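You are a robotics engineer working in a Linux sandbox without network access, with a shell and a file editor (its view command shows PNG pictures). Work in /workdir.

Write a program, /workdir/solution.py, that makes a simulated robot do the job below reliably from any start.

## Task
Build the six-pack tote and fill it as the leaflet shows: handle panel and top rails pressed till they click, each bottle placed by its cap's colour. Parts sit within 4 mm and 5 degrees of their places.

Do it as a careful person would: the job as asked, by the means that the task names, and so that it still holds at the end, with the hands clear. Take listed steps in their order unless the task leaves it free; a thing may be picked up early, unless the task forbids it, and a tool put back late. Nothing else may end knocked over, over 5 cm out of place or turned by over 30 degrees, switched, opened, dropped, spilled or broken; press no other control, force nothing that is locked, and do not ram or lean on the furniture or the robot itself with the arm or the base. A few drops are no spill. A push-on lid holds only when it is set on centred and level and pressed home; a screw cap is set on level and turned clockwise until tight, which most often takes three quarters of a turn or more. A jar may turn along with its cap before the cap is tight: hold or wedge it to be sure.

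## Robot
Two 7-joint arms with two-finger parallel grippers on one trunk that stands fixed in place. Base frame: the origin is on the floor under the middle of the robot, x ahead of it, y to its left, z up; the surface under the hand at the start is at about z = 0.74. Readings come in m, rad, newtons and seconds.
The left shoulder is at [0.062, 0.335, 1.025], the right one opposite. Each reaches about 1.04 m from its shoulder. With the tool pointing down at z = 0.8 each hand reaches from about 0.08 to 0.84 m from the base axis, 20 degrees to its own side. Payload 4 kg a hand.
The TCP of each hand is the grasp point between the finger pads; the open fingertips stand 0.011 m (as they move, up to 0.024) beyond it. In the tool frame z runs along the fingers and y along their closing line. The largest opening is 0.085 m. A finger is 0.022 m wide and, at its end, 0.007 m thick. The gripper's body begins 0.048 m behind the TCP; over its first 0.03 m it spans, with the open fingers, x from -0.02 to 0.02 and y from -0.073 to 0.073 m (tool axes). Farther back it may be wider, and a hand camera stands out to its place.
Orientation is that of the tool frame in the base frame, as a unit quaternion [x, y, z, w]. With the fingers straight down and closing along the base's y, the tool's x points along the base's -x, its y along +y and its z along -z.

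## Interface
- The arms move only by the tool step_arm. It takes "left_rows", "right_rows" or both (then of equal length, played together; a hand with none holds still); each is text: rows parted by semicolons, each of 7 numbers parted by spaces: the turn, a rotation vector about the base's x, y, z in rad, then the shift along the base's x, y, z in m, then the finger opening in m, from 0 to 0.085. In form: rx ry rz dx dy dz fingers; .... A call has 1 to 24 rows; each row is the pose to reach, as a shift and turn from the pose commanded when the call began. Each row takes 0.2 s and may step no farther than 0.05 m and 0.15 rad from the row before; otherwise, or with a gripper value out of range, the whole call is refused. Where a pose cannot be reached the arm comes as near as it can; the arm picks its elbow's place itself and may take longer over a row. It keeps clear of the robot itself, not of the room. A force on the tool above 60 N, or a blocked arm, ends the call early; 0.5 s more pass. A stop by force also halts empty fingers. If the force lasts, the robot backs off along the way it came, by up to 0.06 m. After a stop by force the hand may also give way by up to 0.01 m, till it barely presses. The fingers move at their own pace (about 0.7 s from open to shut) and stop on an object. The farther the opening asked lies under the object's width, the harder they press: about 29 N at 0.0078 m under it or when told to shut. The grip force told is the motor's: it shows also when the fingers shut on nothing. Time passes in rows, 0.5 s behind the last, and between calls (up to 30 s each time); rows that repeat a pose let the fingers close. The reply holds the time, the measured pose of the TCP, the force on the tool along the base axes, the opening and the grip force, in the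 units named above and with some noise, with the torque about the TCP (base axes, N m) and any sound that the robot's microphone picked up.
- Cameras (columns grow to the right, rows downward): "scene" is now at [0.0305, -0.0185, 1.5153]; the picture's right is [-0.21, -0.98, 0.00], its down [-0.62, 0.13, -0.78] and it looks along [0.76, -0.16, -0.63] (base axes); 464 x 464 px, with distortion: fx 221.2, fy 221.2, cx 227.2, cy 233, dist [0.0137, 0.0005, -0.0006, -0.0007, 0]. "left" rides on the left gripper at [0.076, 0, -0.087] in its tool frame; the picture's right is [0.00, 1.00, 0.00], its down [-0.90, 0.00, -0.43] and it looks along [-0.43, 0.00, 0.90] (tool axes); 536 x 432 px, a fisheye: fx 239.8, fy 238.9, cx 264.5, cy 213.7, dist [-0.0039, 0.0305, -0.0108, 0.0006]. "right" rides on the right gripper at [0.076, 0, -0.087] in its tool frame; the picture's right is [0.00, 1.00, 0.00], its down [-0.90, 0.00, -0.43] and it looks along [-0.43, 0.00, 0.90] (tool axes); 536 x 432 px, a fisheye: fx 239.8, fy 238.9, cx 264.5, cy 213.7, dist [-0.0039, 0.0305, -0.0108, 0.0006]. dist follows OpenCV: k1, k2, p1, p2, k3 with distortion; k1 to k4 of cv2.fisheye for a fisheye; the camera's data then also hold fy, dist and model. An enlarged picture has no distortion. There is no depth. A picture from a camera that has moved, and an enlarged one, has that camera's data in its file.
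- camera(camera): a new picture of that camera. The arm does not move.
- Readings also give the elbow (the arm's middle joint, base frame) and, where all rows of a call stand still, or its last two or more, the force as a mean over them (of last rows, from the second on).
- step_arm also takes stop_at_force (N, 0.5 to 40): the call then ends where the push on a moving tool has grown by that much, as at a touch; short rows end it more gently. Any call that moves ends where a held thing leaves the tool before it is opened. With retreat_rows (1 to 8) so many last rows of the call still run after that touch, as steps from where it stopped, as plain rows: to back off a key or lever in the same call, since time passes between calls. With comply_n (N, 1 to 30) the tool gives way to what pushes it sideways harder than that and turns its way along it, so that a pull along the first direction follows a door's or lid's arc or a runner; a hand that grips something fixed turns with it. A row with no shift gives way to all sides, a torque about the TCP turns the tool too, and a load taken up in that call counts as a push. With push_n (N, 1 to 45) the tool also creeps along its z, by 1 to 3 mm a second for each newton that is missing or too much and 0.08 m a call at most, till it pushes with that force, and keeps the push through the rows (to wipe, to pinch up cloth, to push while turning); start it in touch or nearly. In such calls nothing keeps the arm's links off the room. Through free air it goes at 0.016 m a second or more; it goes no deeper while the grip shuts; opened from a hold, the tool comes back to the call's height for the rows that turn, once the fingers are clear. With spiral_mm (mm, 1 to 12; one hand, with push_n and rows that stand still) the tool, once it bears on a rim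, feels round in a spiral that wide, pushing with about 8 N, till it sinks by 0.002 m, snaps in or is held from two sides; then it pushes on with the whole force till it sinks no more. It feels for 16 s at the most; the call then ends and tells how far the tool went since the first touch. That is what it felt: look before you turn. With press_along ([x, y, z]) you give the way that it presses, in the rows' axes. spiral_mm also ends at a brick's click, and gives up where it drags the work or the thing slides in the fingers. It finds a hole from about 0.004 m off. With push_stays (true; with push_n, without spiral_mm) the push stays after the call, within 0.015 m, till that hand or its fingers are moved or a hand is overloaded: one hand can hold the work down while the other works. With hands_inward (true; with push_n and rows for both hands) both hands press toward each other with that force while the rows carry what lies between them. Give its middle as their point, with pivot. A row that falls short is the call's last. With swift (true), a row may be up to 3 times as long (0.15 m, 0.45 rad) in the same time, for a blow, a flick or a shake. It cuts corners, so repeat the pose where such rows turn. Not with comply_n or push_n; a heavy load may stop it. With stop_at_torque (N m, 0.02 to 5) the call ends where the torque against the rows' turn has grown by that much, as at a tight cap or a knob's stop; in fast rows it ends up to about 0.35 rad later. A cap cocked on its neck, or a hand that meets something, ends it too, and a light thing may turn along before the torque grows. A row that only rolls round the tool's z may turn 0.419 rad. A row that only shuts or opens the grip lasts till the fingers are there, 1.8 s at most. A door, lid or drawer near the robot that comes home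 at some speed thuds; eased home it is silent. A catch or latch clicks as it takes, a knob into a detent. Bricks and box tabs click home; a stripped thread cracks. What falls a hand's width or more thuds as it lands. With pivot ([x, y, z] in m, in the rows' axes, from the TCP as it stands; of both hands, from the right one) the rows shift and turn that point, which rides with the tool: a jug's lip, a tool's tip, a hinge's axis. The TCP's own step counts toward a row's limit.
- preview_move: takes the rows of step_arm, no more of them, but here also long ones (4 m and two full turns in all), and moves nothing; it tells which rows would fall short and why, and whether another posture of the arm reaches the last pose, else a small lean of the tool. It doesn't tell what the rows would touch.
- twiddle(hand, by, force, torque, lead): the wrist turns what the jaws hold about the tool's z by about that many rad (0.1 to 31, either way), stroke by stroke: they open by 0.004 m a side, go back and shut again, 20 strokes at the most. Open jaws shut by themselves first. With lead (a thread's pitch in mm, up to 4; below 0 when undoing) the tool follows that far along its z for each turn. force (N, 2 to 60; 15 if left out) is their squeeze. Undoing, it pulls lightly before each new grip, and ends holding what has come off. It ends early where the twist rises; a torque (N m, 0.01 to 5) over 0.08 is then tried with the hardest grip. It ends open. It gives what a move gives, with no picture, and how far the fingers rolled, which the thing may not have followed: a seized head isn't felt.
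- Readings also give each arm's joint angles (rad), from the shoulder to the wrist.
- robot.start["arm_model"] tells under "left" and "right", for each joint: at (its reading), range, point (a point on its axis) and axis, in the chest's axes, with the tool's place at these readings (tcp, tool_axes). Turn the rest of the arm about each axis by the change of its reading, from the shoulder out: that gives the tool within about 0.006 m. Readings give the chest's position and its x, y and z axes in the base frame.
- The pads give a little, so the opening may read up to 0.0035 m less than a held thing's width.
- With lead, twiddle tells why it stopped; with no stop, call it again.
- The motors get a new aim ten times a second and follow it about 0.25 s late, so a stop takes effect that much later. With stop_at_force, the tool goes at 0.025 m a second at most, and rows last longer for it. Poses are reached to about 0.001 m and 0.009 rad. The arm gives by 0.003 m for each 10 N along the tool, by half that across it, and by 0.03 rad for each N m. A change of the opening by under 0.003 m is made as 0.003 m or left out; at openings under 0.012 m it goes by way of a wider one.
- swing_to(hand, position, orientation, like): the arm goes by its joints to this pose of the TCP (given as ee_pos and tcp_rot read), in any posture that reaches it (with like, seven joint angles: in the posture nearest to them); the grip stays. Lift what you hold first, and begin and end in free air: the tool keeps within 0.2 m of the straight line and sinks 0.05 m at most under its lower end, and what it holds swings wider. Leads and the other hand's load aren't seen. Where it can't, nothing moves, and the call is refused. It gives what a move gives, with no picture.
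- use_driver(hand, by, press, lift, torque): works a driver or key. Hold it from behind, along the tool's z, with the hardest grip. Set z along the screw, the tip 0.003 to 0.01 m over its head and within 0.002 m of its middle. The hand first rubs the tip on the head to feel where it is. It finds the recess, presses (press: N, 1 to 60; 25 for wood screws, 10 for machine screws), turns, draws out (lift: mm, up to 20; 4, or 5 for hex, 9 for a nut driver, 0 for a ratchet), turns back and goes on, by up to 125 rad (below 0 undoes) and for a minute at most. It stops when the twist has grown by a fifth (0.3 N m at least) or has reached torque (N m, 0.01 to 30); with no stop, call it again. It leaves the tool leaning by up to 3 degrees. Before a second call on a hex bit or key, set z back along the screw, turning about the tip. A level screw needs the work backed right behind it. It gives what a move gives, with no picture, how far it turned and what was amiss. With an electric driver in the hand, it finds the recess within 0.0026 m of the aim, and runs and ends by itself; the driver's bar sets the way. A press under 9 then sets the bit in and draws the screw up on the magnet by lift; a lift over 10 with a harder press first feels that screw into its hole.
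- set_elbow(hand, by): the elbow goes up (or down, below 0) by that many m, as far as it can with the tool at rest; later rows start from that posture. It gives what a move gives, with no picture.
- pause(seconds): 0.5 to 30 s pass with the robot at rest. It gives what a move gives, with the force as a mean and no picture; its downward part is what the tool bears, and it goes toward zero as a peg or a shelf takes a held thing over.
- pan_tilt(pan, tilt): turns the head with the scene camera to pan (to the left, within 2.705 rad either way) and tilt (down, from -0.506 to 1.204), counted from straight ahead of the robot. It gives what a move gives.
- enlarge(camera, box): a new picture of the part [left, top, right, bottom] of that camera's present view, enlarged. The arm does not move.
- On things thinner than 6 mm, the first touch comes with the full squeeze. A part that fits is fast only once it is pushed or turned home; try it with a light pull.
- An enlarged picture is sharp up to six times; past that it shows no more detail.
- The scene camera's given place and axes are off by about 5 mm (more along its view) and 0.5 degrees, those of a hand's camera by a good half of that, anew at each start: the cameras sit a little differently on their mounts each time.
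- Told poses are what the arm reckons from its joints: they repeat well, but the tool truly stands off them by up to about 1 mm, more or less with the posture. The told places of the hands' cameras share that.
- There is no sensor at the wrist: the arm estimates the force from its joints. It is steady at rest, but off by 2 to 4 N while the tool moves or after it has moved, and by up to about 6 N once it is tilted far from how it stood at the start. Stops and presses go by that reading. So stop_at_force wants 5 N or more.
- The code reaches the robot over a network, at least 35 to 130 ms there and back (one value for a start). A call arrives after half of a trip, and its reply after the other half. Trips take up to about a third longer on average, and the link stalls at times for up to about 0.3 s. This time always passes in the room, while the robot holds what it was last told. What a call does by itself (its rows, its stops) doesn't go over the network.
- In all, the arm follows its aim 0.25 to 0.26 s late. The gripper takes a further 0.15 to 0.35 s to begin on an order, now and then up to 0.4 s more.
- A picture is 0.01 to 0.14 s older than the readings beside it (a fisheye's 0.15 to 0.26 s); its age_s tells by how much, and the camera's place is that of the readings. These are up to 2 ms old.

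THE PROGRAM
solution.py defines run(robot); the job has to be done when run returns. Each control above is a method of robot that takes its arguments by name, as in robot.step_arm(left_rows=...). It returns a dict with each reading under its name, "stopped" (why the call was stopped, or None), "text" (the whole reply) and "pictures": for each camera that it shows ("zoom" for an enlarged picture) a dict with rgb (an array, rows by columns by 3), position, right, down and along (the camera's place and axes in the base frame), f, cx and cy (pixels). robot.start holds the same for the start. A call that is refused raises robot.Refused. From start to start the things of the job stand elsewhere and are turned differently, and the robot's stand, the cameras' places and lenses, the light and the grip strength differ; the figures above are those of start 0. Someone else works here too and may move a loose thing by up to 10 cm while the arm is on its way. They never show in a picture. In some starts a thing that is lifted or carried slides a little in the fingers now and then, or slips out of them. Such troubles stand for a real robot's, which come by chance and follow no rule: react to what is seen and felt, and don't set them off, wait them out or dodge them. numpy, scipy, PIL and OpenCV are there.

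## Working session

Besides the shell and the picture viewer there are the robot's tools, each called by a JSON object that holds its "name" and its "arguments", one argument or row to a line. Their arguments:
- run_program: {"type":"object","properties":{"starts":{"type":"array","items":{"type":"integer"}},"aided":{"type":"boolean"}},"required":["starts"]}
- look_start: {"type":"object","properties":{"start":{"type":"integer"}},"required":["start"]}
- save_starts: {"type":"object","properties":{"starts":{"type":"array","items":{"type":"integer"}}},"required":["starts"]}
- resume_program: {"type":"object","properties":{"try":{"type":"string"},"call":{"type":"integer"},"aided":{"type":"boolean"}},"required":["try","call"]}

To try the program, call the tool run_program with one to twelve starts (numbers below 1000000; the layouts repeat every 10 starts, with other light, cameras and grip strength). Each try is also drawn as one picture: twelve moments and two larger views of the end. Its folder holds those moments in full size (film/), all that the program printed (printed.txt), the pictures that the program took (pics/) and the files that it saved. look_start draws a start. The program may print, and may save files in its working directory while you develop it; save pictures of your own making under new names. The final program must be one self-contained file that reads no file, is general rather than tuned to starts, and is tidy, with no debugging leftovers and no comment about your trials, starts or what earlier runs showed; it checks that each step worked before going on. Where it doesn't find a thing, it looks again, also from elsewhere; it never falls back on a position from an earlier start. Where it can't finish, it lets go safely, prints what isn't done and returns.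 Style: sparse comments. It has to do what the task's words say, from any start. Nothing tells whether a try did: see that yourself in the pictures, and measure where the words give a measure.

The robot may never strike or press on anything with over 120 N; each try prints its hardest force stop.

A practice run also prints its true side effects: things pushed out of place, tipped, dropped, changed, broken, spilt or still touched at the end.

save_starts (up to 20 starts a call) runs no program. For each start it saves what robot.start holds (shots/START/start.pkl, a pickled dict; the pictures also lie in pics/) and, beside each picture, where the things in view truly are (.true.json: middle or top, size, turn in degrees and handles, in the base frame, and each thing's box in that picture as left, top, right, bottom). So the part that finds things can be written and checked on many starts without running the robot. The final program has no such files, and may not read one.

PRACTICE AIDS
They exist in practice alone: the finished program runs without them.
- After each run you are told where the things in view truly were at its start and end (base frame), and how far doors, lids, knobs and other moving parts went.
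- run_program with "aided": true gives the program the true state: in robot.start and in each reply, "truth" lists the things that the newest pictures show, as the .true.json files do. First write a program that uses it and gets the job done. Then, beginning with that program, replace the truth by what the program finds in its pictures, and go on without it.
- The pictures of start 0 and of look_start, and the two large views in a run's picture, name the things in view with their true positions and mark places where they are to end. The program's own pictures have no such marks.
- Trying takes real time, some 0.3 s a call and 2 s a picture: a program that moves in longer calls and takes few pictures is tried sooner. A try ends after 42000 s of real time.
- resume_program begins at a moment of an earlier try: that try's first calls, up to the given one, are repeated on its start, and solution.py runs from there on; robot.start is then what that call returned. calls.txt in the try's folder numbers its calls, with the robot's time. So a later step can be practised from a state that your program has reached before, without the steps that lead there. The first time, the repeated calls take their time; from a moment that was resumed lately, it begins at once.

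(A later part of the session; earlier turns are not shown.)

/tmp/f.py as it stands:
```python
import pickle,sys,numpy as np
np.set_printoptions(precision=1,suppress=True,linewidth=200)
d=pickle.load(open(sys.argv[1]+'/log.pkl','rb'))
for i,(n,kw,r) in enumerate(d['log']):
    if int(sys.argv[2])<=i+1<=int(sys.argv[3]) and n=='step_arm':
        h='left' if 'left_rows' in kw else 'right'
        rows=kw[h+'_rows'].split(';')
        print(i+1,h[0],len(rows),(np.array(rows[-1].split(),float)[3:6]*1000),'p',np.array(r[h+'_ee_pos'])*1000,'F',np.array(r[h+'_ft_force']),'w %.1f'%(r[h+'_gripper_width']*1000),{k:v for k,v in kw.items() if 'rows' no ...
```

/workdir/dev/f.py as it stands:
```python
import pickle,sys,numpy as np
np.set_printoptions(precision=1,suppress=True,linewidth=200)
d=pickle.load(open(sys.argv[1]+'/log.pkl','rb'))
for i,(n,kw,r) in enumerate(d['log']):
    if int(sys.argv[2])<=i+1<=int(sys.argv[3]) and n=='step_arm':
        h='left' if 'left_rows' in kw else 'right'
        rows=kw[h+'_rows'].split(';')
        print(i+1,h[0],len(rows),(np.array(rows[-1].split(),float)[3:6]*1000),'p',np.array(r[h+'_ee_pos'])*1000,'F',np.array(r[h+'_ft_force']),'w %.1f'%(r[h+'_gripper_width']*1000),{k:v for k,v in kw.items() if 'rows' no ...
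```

View /workdir/pics/a.png

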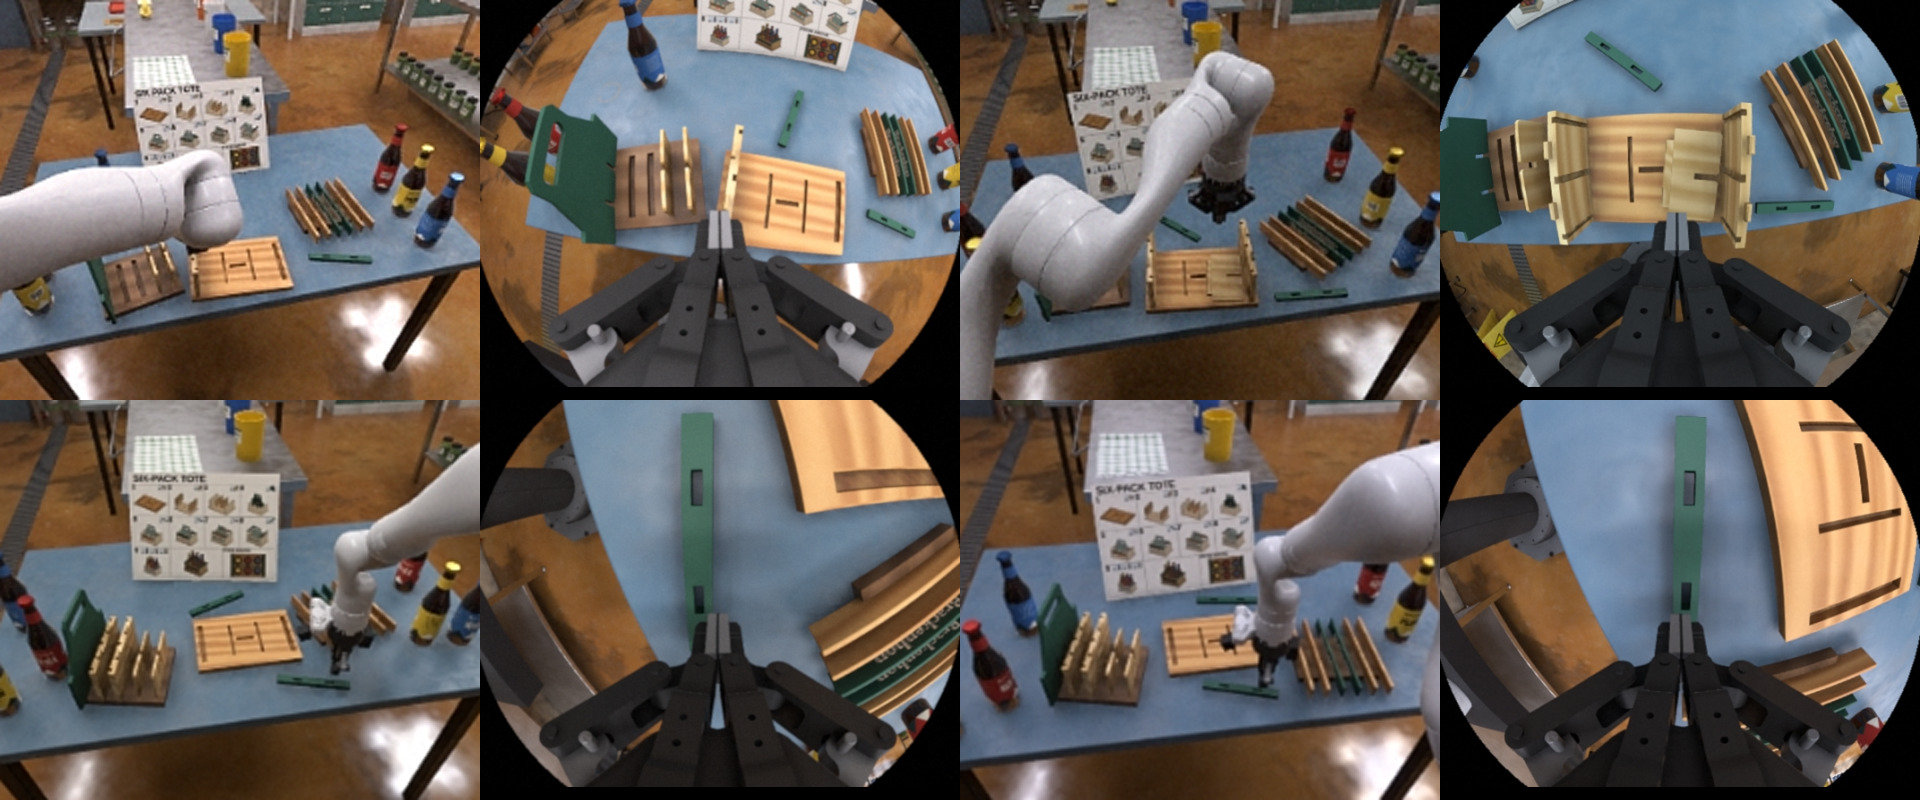

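```bash
cd /workdir; python3 dev/f.py runs/019_start34 869 873; python3 dev/f.py runs/019_start36 69 80;  sed -n '/STATE 6/,$p' runs/019_start39/notes.txt | head -16 | cut -c1-150; sed -n '/STATE 6/,$p' runs/019_start37/notes.txt | head -30 | cut -c1-150; grep -A12 "STATE 12" runs/019_start35/notes.txt | cut -c1-150; grep -A7 "STATE 11" runs/019_start35/notes.txt | cut -c1-150
```

```text
869 r 2 [0. 0. 0.] p [ 399.5 -600.6 1150.1] F [ 0.8  1.3 -2.3] w 53.6 {} 
870 r 15 [ 506.6  -66.2 -129.8] p [ 906.5 -668.  1019.4] F [ 2.6  2.  -4.1] w 53.1 {} 
871 r 1 [  0.   0. -40.] p [ 906.3 -668.1  983.9] F [ 1.2  1.8 -1.9] w 53.6 {} 
872 r 1 [ 0.3  1.9 -3.7] p [ 906.4 -665.2  975.6] F [ 0.   3.3 -1.8] w 53.1 {} 
873 r 1 [ 0.  0. 40.] p [ 906.2 -665.3 1014.5] F [ 1.5  3.3 -5.3] w 53.1 {} 
69 r 1 [ 0.  0. 32.] p [ 569.  -405.6  842. ] F [0.  1.2 0.1] w 85.2 {} 
70 r 15 [265.7 253.9   0. ] p [ 834.7 -151.1  841.4] F [0.5 2.1 0.6] w 85.2 {} 
71 r 1 [  0.  -0. -40.] p [ 836.3 -150.2  805.8] F [1.3 1.  2.5] w 85.2 {} 
72 r 1 [-2.1 -1.2 -4. ] p [ 832.9 -152.4  797.7] F [0.  0.1 1.5] w 85.2 {} 
73 r 2 [0. 0. 0.] p [ 832.7 -152.4  798. ] F [0.4 0.3 0.7] w 85.2 {} 
74 r 1 [1.3 1.  4.1] p [ 834.1 -151.9  802.1] F [-0.1  0.6  0.2] w 85.2 {} 
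77 r 1 [ -0.6   0.1 -20.1] p [ 833.5 -151.4  781.7] F [1.1 0.9 1.5] w 85.2 {} 
78 r 8 [  0.   0. -25.] p [ 833.1 -151.4  756.3] F [0.1 1.5 2.2] w 85.2 {'stop_at_force': 6} 
79 r 13 [-62.2  -0.1   0.1] p [ 776.9 -151.4  765.6] F [7.2 1.2 6.3] w 85.2 {'stop_at_force': 25} 
80 r 13 [-62.2  -0.1   0.1] p [ 712.9 -151.8  762.8] F [7.3 0.6 6.4] w 85.2 {'stop_at_force': 25} 
 373  606 STATE 6
 378  619 PLAN plain slat right 1.12 [678.9 -363.2 782.7|179.84 0.13 4.23] [547.8 -140.8 793.6|179.96 -0.01 89.36]
 382  625 approach plain slat 0.93 1.00 [-0.33  0.89 -0.3   0.44  0.07 -0.03]
 385  630 took 6.00 34.20 [-0.54  0.45  0.31 -0.2   0.03  0.07]
 389  641 watch 26.47 [444.8 -207.2 879.5|180.00 -78.00 0.00]
 395  652 sight 0.88 1134 0.95 241 [-0.3  -0.02 -0.03 -0.02  0.01 -0.08] [ 1.17  0.49  0.75  0.92  0.07 -0.01]
 400  657 sight 0.88 1267 0.97 266 [ 0.17 -0.17 -0.04 -0.    0.02  0.02] [-0.    0.03  0.17  0.49 -0.08 -0.07]
 405  670 thread None [-1.27  0.25 -3.94 -0.05 -0.62  0.07]
 408  670 sight 0.88 1151 0.94 236 [-0.18  0.23  0.06 -0.02  0.01 -0.04] [-0.18  0.04  0.02  0.24  0.08 -0.05]
 410  678 STOP in row 12 (right hand): the force on the tool changed by as much as
 410  678 down stopped [0.14 0.48 9.58 0.23 0.01 0.19] [ 0.6 -1.4 -2.7]
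 413  678 sight 0.89 939 0.92 148 [ 0.04 -0.09 -0.07  0.01  0.    0.06] [ 0.    0.06  0.87  0.16  4.67 -0.1 ]
 413  678 seat 3.49 19.41
 417  682 sight 0.89 1105 0.96 248 [-1.64 -0.38 -0.08  0.01  0.03  0.09] [2.05 0.29 0.29 0.05 0.16 0.05]
 424  692 sight 0.87 1254 0.98 271 [-0.02 -0.29 -0.05 -0.    0.01 -0.06] [-0.12 -0.07 -0.17 -0.03  0.01 -0.08]
 430  707 thread None [-1.32  0.42 -3.34  0.13 -0.53  0.02]
 387  650 STATE 6
 393  662 PLAN plain slat right 1.18 [746.1 -476.3 785.4|179.93 -7.05 -21.01] [543.8 -132.6 794.6|179.85 -6.94 84.80]
 397  670 approach plain slat 0.95 0.98 [ 0.07 -0.16 -0.45 -0.12 -0.   -0.09]
 400  675 took 6.00 27.20 [-0.94 -0.66  1.16  0.08 -0.15 -0.06]
 404  686 watch 25.08 [377.8 -196.5 890.3|180.00 -78.00 0.00]
 409  696 sight 0.89 1210 0.96 219 [ 0.45 -0.06  0.12  0.02  0.03  0.06] [-0.26 -0.08 -0.53 -0.89  0.15  0.05]
 416  704 sight 0.87 1451 0.96 267 [ 0.27 -0.27  0.    0.02  0.01 -0.01] [-0.23  0.04 -0.09 -0.46  0.06 -0.11]
 419  714 thread None [ 0.78 -0.53 -4.34 -0.36  0.26  0.23]
 422  714 sight 0.87 1151 0.96 215 [-0.19  0.28  0.07 -0.    0.01 -0.01] [ 0.11 -0.01 -0.48 -0.2  -0.11 -0.19]
 424  721 down None [ 0.51 -0.57  1.8  -0.2  -0.28 -0.07] [-2.2 -0.1  7. ]
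 427  721 sight 0.88 1004 0.98 166 [-0.14  0.04  0.06 -0.01  0.   -0.02] [-0.    0.1  -0.08 -0.17 -1.1  -0.05]
 427  721 seat 1.48 4.27
 431  725 sight 0.88 1220 0.96 217 [-1.78 -0.6   0.01  0.    0.03  0.29] [-0.17 -0.05  0.5  -0.14  0.18  0.23]
 438  734 sight 0.87 1454 0.98 267 [-0.13 -0.32 -0.06  0.01  0.    0.06] [-0.38 -0.12 -0.    0.05 -0.07  0.09]
 444  749 thread None [ 0.74 -0.31 -5.65 -0.34  0.42  0.03]
 447  749 sight 0.87 1167 0.92 214 [-0.76  0.5   0.14  0.01 -0.02  0.15] [ 0.26  0.21 -0.23  0.11  0.14 -0.15]
 449  756 down None [-0.15 -0.48  2.85 -0.14 -0.35 -0.07] [-3.5 -1.4  8.3]
 452  756 sight 0.89 1006 0.95 163 [-0.15  0.16  0.02 -0.01 -0.01 -0.11] [-0.   -0.21 -0.19 -0.19  2.47  0.07]
 452  756 seat 2.51 6.42
 456  760 sight 0.88 1209 0.96 217 [-1.36 -0.89 -0.03  0.01  0.02  0.35] [ 0.9  -0.1   0.92 -0.    0.4   0.16]
 462  766 sight 0.87 1446 0.98 266 [-0.12 -0.18 -0.04  0.01 -0.    0.  ] [0.03 0.04 0.23 0.09 0.1  0.  ]
 465  776 thread None [ 0.8  -0.51 -4.98 -0.07  0.58  0.08]
 468  776 sight 0.88 1147 0.91 212 [-0.33  0.18  0.05  0.01  0.01  0.07] [-0.08  0.18 -0.46  0.01 -0.09 -0.09]
 470  782 STOP in row 11 (right hand): the force on the tool changed by as much as
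 470  782 down stopped [-0.   -0.23 11.81 -0.46 -0.41 -0.17] [-2.6 -0.8  0.7]
 473  782 sight 0.88 945 0.95 174 [-1.17  0.03  0.23 -0.02 -0.01 -0.12] [ 0.01  0.21  1.1  -0.16  7.73  0.2 ]
 473  782 seat 5.66 26.74
 477  786 sight 0.88 1215 0.89 216 [-0.54 -1.43 -0.08  0.02  0.06  1.08] [ 5.23 -0.27  0.94  0.06  9.23  0.29]
 482  793 sight 0.87 1389 0.95 258 [-0.58 -0.15 -0.12 -0.   -0.01 -0.06] [-0.28  0.01 -0.45  0.01 -0.38  0.28]
 487  807 thread None [ 1.04 -0.66 -4.03 -0.14 -0.04  0.09]
 766 1187 STATE 11
 771 1205 PLAN top rail right 1.27 [786.2 -236.7 768.5|180.00 -14.00 47.94] [601.8 -246.5 880.5|-179.90 -13.85 -0.24]
 776 1212 approach top rail 0.96 0.96 [ 0.63 -1.33  0.42 -0.    0.   -0.11]
 779 1217 took 18.00 36.80 [-0.19 -0.49  0.65  0.03  0.09  0.03]
 783 1225 watch 27.01 [473.5 -252.2 880.7|180.00 -78.00 0.00]
 785 1232 TEXT left hand out of reach, approached as far as the arm can: row 7 (row 7: the arm would meet the robot's body; short by 0.03 m and 0.035 
 785 1232 missed left 206.80 15.43 [473.5 -252.2 880.7|180.00 -78.00 0.00] [ 1.72  2.1   2.59  1.89 -1.58  1.54 -0.27]
 785 1232 AGAIN the left arm did not arrive: out of reach
```

```bash
cd /workdir; ls; wc -l src/*.py dev/*.py; cat src/a_geom.py src/b_shapes.py
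```

```text
dev
pics
runs
shots
solution.py
src
start0
   103 src/a_geom.py
   240 src/b_shapes.py
   321 src/c_vision.py
   145 src/d_arm.py
    62 src/e_eyes.py
   175 src/f_plan.py
   261 src/g_bench.py
   472 src/h_job.py
    13 dev/b1.py
    23 dev/b2.py
    25 dev/b3.py
    21 dev/b4.py
    14 dev/b5.py
    43 dev/base0.py
    32 dev/ex1.py
    51 dev/ex2.py
    85 dev/ex3.py
    28 dev/ex4.py
    23 dev/ex5.py
    20 dev/ex6.py
     4 dev/ex7.py
     8 dev/f.py
    54 dev/head.py
    25 dev/kin0.py
    17 dev/m1.py
    23 dev/meas.py
    15 dev/mont.py
    32 dev/off.py
     9 dev/q.py
    34 dev/rep.py
    25 dev/t1.py
    14 dev/t2.py
    47 dev/top.py
  2464 total
"""Builds the six-pack tote shown on the leaflet and fills it with the six bottles."""
import math
from collections import namedtuple
from functools import cache, cached_property
from heapq import heappop, heappush
from itertools import count, product

import cv2
import numpy as np
from numpy.linalg import inv
from scipy.optimize import least_squares
from scipy.spatial import ConvexHull
from scipy.spatial.transform import Rotation

MM = 0.001
DEG = np.pi / 180
UP = np.array([0.0, 0.0, 1.0])
HANDS = ("left", "right")


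class Trouble(Exception):
    """A step did not work out."""


class Dropped(Trouble):
    """The held thing has left the fingers."""


# ---------------------------------------------------------------- poses

def pose(p=(0, 0, 0), R=None):
    T = np.eye(4)
    T[:3, 3] = p
    if R is not None:
        T[:3, :3] = R
    return T


def about(axis, angle):
    c, s = math.cos(angle), math.sin(angle)
    return np.array((((1, 0, 0), (0, c, -s), (0, s, c)), ((c, 0, s), (0, 1, 0), (-s, 0, c)), ((c, -s, 0), (s, c, 0), (0, 0, 1)))[axis])


def turn(axis, degrees):
    return about("xyz".index(axis), degrees * DEG)


def flat(x, y, z, yaw=0.0):
    return pose((x, y, z), turn("z", yaw))


def apply(T, points):
    return np.asarray(points) @ T[:3, :3].T + T[:3, 3]


def shifted(T, by):
    return pose(T[:3, 3] + by, T[:3, :3])


def nudged(T, d):
    """T shifted by d[:3] and turned by d[3:] about its origin, in its own axes."""
    return T @ pose(d[:3], Rotation.from_rotvec(d[3:]).as_matrix())


def offset(A, B):
    """The nudge that takes A to B."""
    D = inv(A) @ B
    return np.r_[D[:3, 3], Rotation.from_matrix(D[:3, :3]).as_rotvec()]


def apart(A, B):
    """Distance in mm and angle in degrees between two poses."""
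    d = offset(A, B)
    return np.linalg.norm(d[:3]) / MM, np.linalg.norm(d[3:]) / DEG


def between(A, B, s):
    rot = Rotation.from_matrix(B[:3, :3] @ A[:3, :3].T).as_rotvec()
    return pose(A[:3, 3] + s * (B[:3, 3] - A[:3, 3]), Rotation.from_rotvec(s * rot).as_matrix() @ A[:3, :3])


def yaw_of(T):
    return np.arctan2(T[1, 0], T[0, 0]) / DEG


def wrap(degrees, period=360):
    return (degrees + period / 2) % period - period / 2


def unit(v):
    return v / (np.linalg.norm(v, axis=-1, keepdims=True) + 1e-12)


def pointing(heading, lean, roll=0.0):
    """Tool axes with the fingers leaning from straight down toward heading, camera on top."""
    return turn("z", heading) @ turn("y", -lean) @ np.diag([1.0, -1.0, -1.0]) @ turn("z", roll)


def spread(x, y, z, rx, ry, rz):
    """Standard deviations of a pose, given in mm and degrees."""
    return np.array([x * MM, y * MM, z * MM, rx * DEG, ry * DEG, rz * DEG])


# ---------------------------------------------------------------- shapes (drawn in mm)

class Shape:
    """Convex solids for hiding and bumping, and the edges that a camera sees."""

    def __init__(self, colour=None):
        self.colour = colour
        self.solids, self.corners, self.edges = [], [], []
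        self.profile = None

    def solid(self, points):
        points = np.array(points, float) * MM
        planes = ConvexHull(points).equations
        self.solids.append(planes[np.unique(planes.round(5), axis=0, return_index=True)[1]])
        self.corners.append(points)
        return self

    def block(self, xs, ys, zs):
        return self.solid([(x, y, z) for x in xs for y in ys for z in zs])

    def slab(self, outline, half):
        return self.solid([(x, y, z) for x, z in outline for y in (-half, half)])

    def edge(self, a, b, normal, other):
        self.edges.append([np.array(a) * MM, np.array(b) * MM, normal, other])

    def prism(self, outline, ends, axis, faces=(True, True), sides=True):
        """Edges of an anticlockwise outline drawn out along y (axis 1) or z (axis 2)."""
        def lift(p, w):
            return np.insert(np.array(p, float), axis, w)

        outline = np.array(outline, float)
        steps = np.roll(outline, -1, 0) - outline
        normals = unit(np.c_[steps[:, 1], -steps[:, 0]])
        for i, (a, step, n) in enumerate(zip(outline, steps, normals)):
            for w, sign, wanted in zip(ends, (-1, 1), faces):
                if wanted and np.linalg.norm(step) > 3:
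                    self.edge(lift(a, w), lift(a + step, w), lift(n, 0), lift((0, 0), sign))
            if sides and n @ normals[i - 1] < 0.8:
                self.edge(lift(a, ends[0]), lift(a, ends[1]), lift(n, 0), lift(normals[i - 1], 0))
        return self

    def slot(self, x, y, half_x, half_y, z):
        return self.prism(rectangle(half_x, half_y, x, y)[::-1], (z, z), 2, (False, True), False)

    @cached_property
    def hull(self):
        return np.vstack(self.corners)

    @cached_property
    def ball(self):
        middle = (self.hull.min(0) + self.hull.max(0)) / 2
        return middle, np.linalg.norm(self.hull - middle, axis=1).max()

    def holds(self, points):
        return np.any([(points @ planes[:, :3].T + planes[:, 3] < 0).all(1) for planes in self.solids], 0)

    @cached_property
    def wires(self):
        """Points along the edges of the solids."""
        points = []
        for corners, planes in zip(self.corners, self.solids):
            on = (np.abs(corners @ planes[:, :3].T + planes[:, 3]) < 1e-5).astype(int)
            for i, j in zip(*np.nonzero(np.triu(on @ on.T >= 2, 1))):
                count = int(np.linalg.norm(corners[i] - corners[j]) / (12 * MM)) + 2
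                points.append(np.linspace(corners[i], corners[j], count))
        return np.unique(np.vstack(points).round(5), axis=0)


def rectangle(half_x, half_y, x=0, y=0):
    return [(x - half_x, y - half_y), (x + half_x, y - half_y), (x + half_x, y + half_y), (x - half_x, y + half_y)]


def mirrored(right_half):
    return list(right_half) + [(-x, z) for x, z in reversed(right_half)]


TONGUE, WALL, SLAT_HEIGHT, RAIL_HEIGHT, FLOOR_HEIGHT = 11.5, 96, 32, 12, 16
END_AT, DIVIDER_AT, SLAT_AT, TENON_AT = 108, 35, 71, 36
BOTTLE_HEIGHT = 228


def floor_shape():
    s = Shape("wood").block((-84, 84), (-124, 124), (-FLOOR_HEIGHT, 0))
    s.prism(rectangle(84, 124), (-FLOOR_HEIGHT, 0), 2).slot(0, 0, 4.5, 22.7, 0)
    for side in (-1, 1):
        s.slot(0, side * END_AT, 60.8, 6.5, 0).slot(0, side * DIVIDER_AT, 50.7, 3.5, 0)
    return s


def end_shape():
    s = Shape("wood").block((-82, 82), (-6, 6), (0, WALL)).block((-60, 60), (-6, 6), (-TONGUE, 0))
    section = [(-82, -6), (82, -6), (82, 6)]
    for x, half in ((SLAT_AT, 3.5), (0, 4.5), (-SLAT_AT, 3.5)):
        section += [(x + half, 6), (x + half, 0), (x - half, 0), (x - half, 6)]
    s.prism(section + [(-82, 6)], (0, WALL), 2, (False, True))
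    for x, side in ((-71, -1), (71, 1)):
        s.edge((x - 11, -6, 0), (x + 11, -6, 0), (0, -1, 0), (0, 0, -1))
        s.block((side * TENON_AT - 10, side * TENON_AT + 10), (-6, 0), (WALL, WALL + 9))
        s.prism(rectangle(10, 3, side * TENON_AT, -3), (WALL, WALL + 9), 2, (False, True))
    return s.prism(rectangle(60, 6), (1.5 - TONGUE, 0), 2, (True, False))


def divider_shape():
    s = Shape("wood").block((-67.5, 67.5), (-3, 3), (0, 35)).block((-50, 50), (-3, 3), (-TONGUE, 0))
    for side in (-1, 1):
        s.slab([(side * x, z) for x, z in ((4.5, 35), (67.5, 35), (67.5, 66), (63.5, 70), (7.5, 70), (4.5, 66))], 3)
    half = [(50, 1.2 - TONGUE), (50, 0), (67.5, 0), (67.5, 66), (63.5, 70), (7.5, 70), (4.5, 66), (4.5, 35)]
    return s.prism(mirrored(half), (-3, 3), 1)


def handle_shape():
    s = Shape("green").block((-22, 22), (-4, 4), (-TONGUE, 0)).block((-107.5, 107.5), (-4, 4), (35.5, 95))
    s.block((-31.5, 31.5), (-4, 4), (0, 36)).slab(mirrored([(90, 95), (62.5, 158)]), 4)
    s.slab(mirrored([(59.5, 184), (58, 195), (48, 205)]), 4)
    for side in (-1, 1):
        s.block((side * 38.5, side * 107.5), (-4, 4), (0, 36))
        s.slab([(side * x, z) for x, z in ((43, 158), (62, 158), (59.5, 184), (43, 184))], 4)
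    half = [(22, 0.7 - TONGUE), (22, 0), (28.5, 0), (31.5, 4), (31.5, 35.5), (38.5, 35.5), (38.5, 4), (41.5, 0),
            (107.5, 0), (107.5, 95), (90, 95), (62, 159), (58, 195), (48, 205)]
    s.prism(mirrored(half), (-4, 4), 1)
    for z, facing in ((158, 1), (184, -1)):
        for y in (-4, 4):
            s.edge((-30, y, z), (30, y, z), (0, 0, facing), (0, np.sign(y), 0))
    return s


def bar_shape(colour, half_x, half_y, height):
    s = Shape(colour).block((-half_x, half_x), (-half_y, half_y), (0, height))
    return s.prism(rectangle(half_x, half_y), (0, height), 2)


def rail_shape():
    s = bar_shape("green", 82, 9, RAIL_HEIGHT)
    for side in (-1, 1):
        s.slot(side * TENON_AT, 0, 10.6, 3.6, RAIL_HEIGHT)
    return s


def round_shape(colour, profile):
    s = Shape(colour)
    s.profile = np.array(profile) * MM
    for ends in zip(profile[:-1], profile[1:]):
        s.solid([(r * np.cos(a), r * np.sin(a), z) for r, z in ends for a in np.arange(12) * np.pi / 6])
    return s


@cache
def bottle_pieces(colour):
    """Foot, label, shoulder, neck label, neck and cap."""
    bands = [(None, [(30.3, 0), (30.3, 30)]), (colour, [(30.5, 30), (30.5, 110)]),
             ("glass", [(30.3, 110), (30.3, 122), (15, 175)]), (colour, [(15.3, 175), (14, 200)]),
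             ("glass", [(13.7, 200), (12.7, 222)]), ("cap", [(16, 222), (13.5, BOTTLE_HEIGHT)])]
    return [(round_shape(*band), np.eye(4)) for band in bands]


FLOOR, END, DIVIDER, HANDLE = floor_shape(), end_shape(), divider_shape(), handle_shape()
PLAIN_SLAT, NAME_SLAT = bar_shape("wood", 107.5, 3, SLAT_HEIGHT), bar_shape("green", 107.5, 3, SLAT_HEIGHT)
RAIL = rail_shape()
LEANING = pose(R=turn("y", 31) @ turn("z", 90))
LEAFLET = [(bar_shape("paper", 210, 2, 297), LEANING)]
LEAFLET_FOOT = [(bar_shape("paper", 210, 2, 50), LEANING), (Shape("table").block((-35, 0), (-210, 210), (-1, 0)), np.eye(4))]
PANEL_RACK, SLAT_RACK = bar_shape("rack", 80, 95, 18), bar_shape("rack", 60, 100, 16)


@cache
def gripper_shape(opening):
    """The hand in its tool frame at this opening in mm."""
    half = opening / 2
    tip = np.sqrt(57.5 ** 2 - (half - 5.5) ** 2) - 33
    elbow, elbow_z = 61.5 + 0.63 * half - 0.0075 * half ** 2, -66 - 0.4 * half
    s = Shape()
    for side in (-1, 1):
        def piece(x, outline):
            s.solid([(sx * x, side * y, z) for y, z in outline for sx in (-1, 1)])

        piece(11, rectangle(3.5, 19, half + 3.5, tip - 19))
        piece(8, rectangle(6.3, 17, half + 6.3, tip - 23))
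        piece(14, [(half + 2, tip - 38), (half + 13, tip - 38), (half + 31, tip - 44), (half + 34, tip - 50),
                   (half + 2, tip - 53)])
        piece(19, [(half + 2, tip - 41), (half + 14, tip - 41), (20, -80), (7, -80)])
        piece(16, [(half + 22, tip - 50), (half + 34, tip - 46), (elbow, elbow_z + 5), (elbow, elbow_z - 4),
                   (elbow - 10, elbow_z - 6)])
        piece(12, [(elbow - 20, elbow_z + 12), (elbow - 8, elbow_z - 6), (35, -90), (25, -75)])
    s.solid([(x, side * y, z) for x in (-20, 20) for side in (-1, 1) for y, z in ((20, -48), (42, -78), (38, -100))])
    ring = np.arange(10) * np.pi / 5
    s.solid([(r * np.cos(a), r * np.sin(a), z) for r, z in ((39, -98), (42, -200), (48, -310)) for a in ring])
    return s.block((-56, -30), (-17, 17), (-122, -82)).block((36, 87), (-46, 46), (-177, -130))


CAMERA = Shape().slab([(66, -94), (90, -82), (103, -105), (78, -118), (38, -128)], 17)


def hand_at(T, width):
    return [(gripper_shape(int(round(width / MM))), T), (CAMERA, T)]


def cast(eye, points, pieces, grow=0.0):
    """For rays from the eye through the points: at what share of the way each first meets a piece, and which."""
    first, which = np.full(len(points), np.inf), np.full(len(points), -1)
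    for i, (shape, T) in enumerate(pieces):
        back = inv(T)
        start = apply(back, eye)
        rays = apply(back, points) - start
        middle, radius = shape.ball
        if not (np.linalg.norm(np.cross(unit(rays), middle - start), axis=1) < radius + grow).any():
            continue
        for planes in shape.solids:
            rate = rays @ planes[:, :3].T
            rate[np.abs(rate) < 1e-12] = 1e-12
            reach = (grow - planes[:, :3] @ start - planes[:, 3]) / rate
            enter = np.where(rate < 0, reach, 0).max(1)
            hit = (enter < np.where(rate > 0, reach, np.inf).min(1)) & (enter < first) & (enter > 0)
            first[hit], which[hit] = enter[hit], i
    return first, which


def hidden(eye, points, pieces, grow):
    return cast(eye, points, pieces, grow)[0] < 1


def gap(moving, standing, most=0.03):
    """About how far two sets of pieces stay apart, up to most."""
    def box(piece):
        corners = apply(piece[1], piece[0].hull)
        return corners.min(0), corners.max(0)

    least, boxes = most, [box(piece) for piece in standing]
    for a in moving:
        low, high = box(a)
        for b, (other_low, other_high) in zip(standing, boxes):
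            if (low < other_high + least).all() and (other_low < high + least).all():
                for (wired, A), (solid, B) in ((a, b), (b, a)):
                    points = apply(inv(B) @ A, wired.wires)
                    points = points[((points > solid.hull.min(0) - least) & (points < solid.hull.max(0) + least)).all(1)]
                    for planes in solid.solids if len(points) else ():
                        least = min(least, (points @ planes[:, :3].T + planes[:, 3]).max(1).min())
    return least
```

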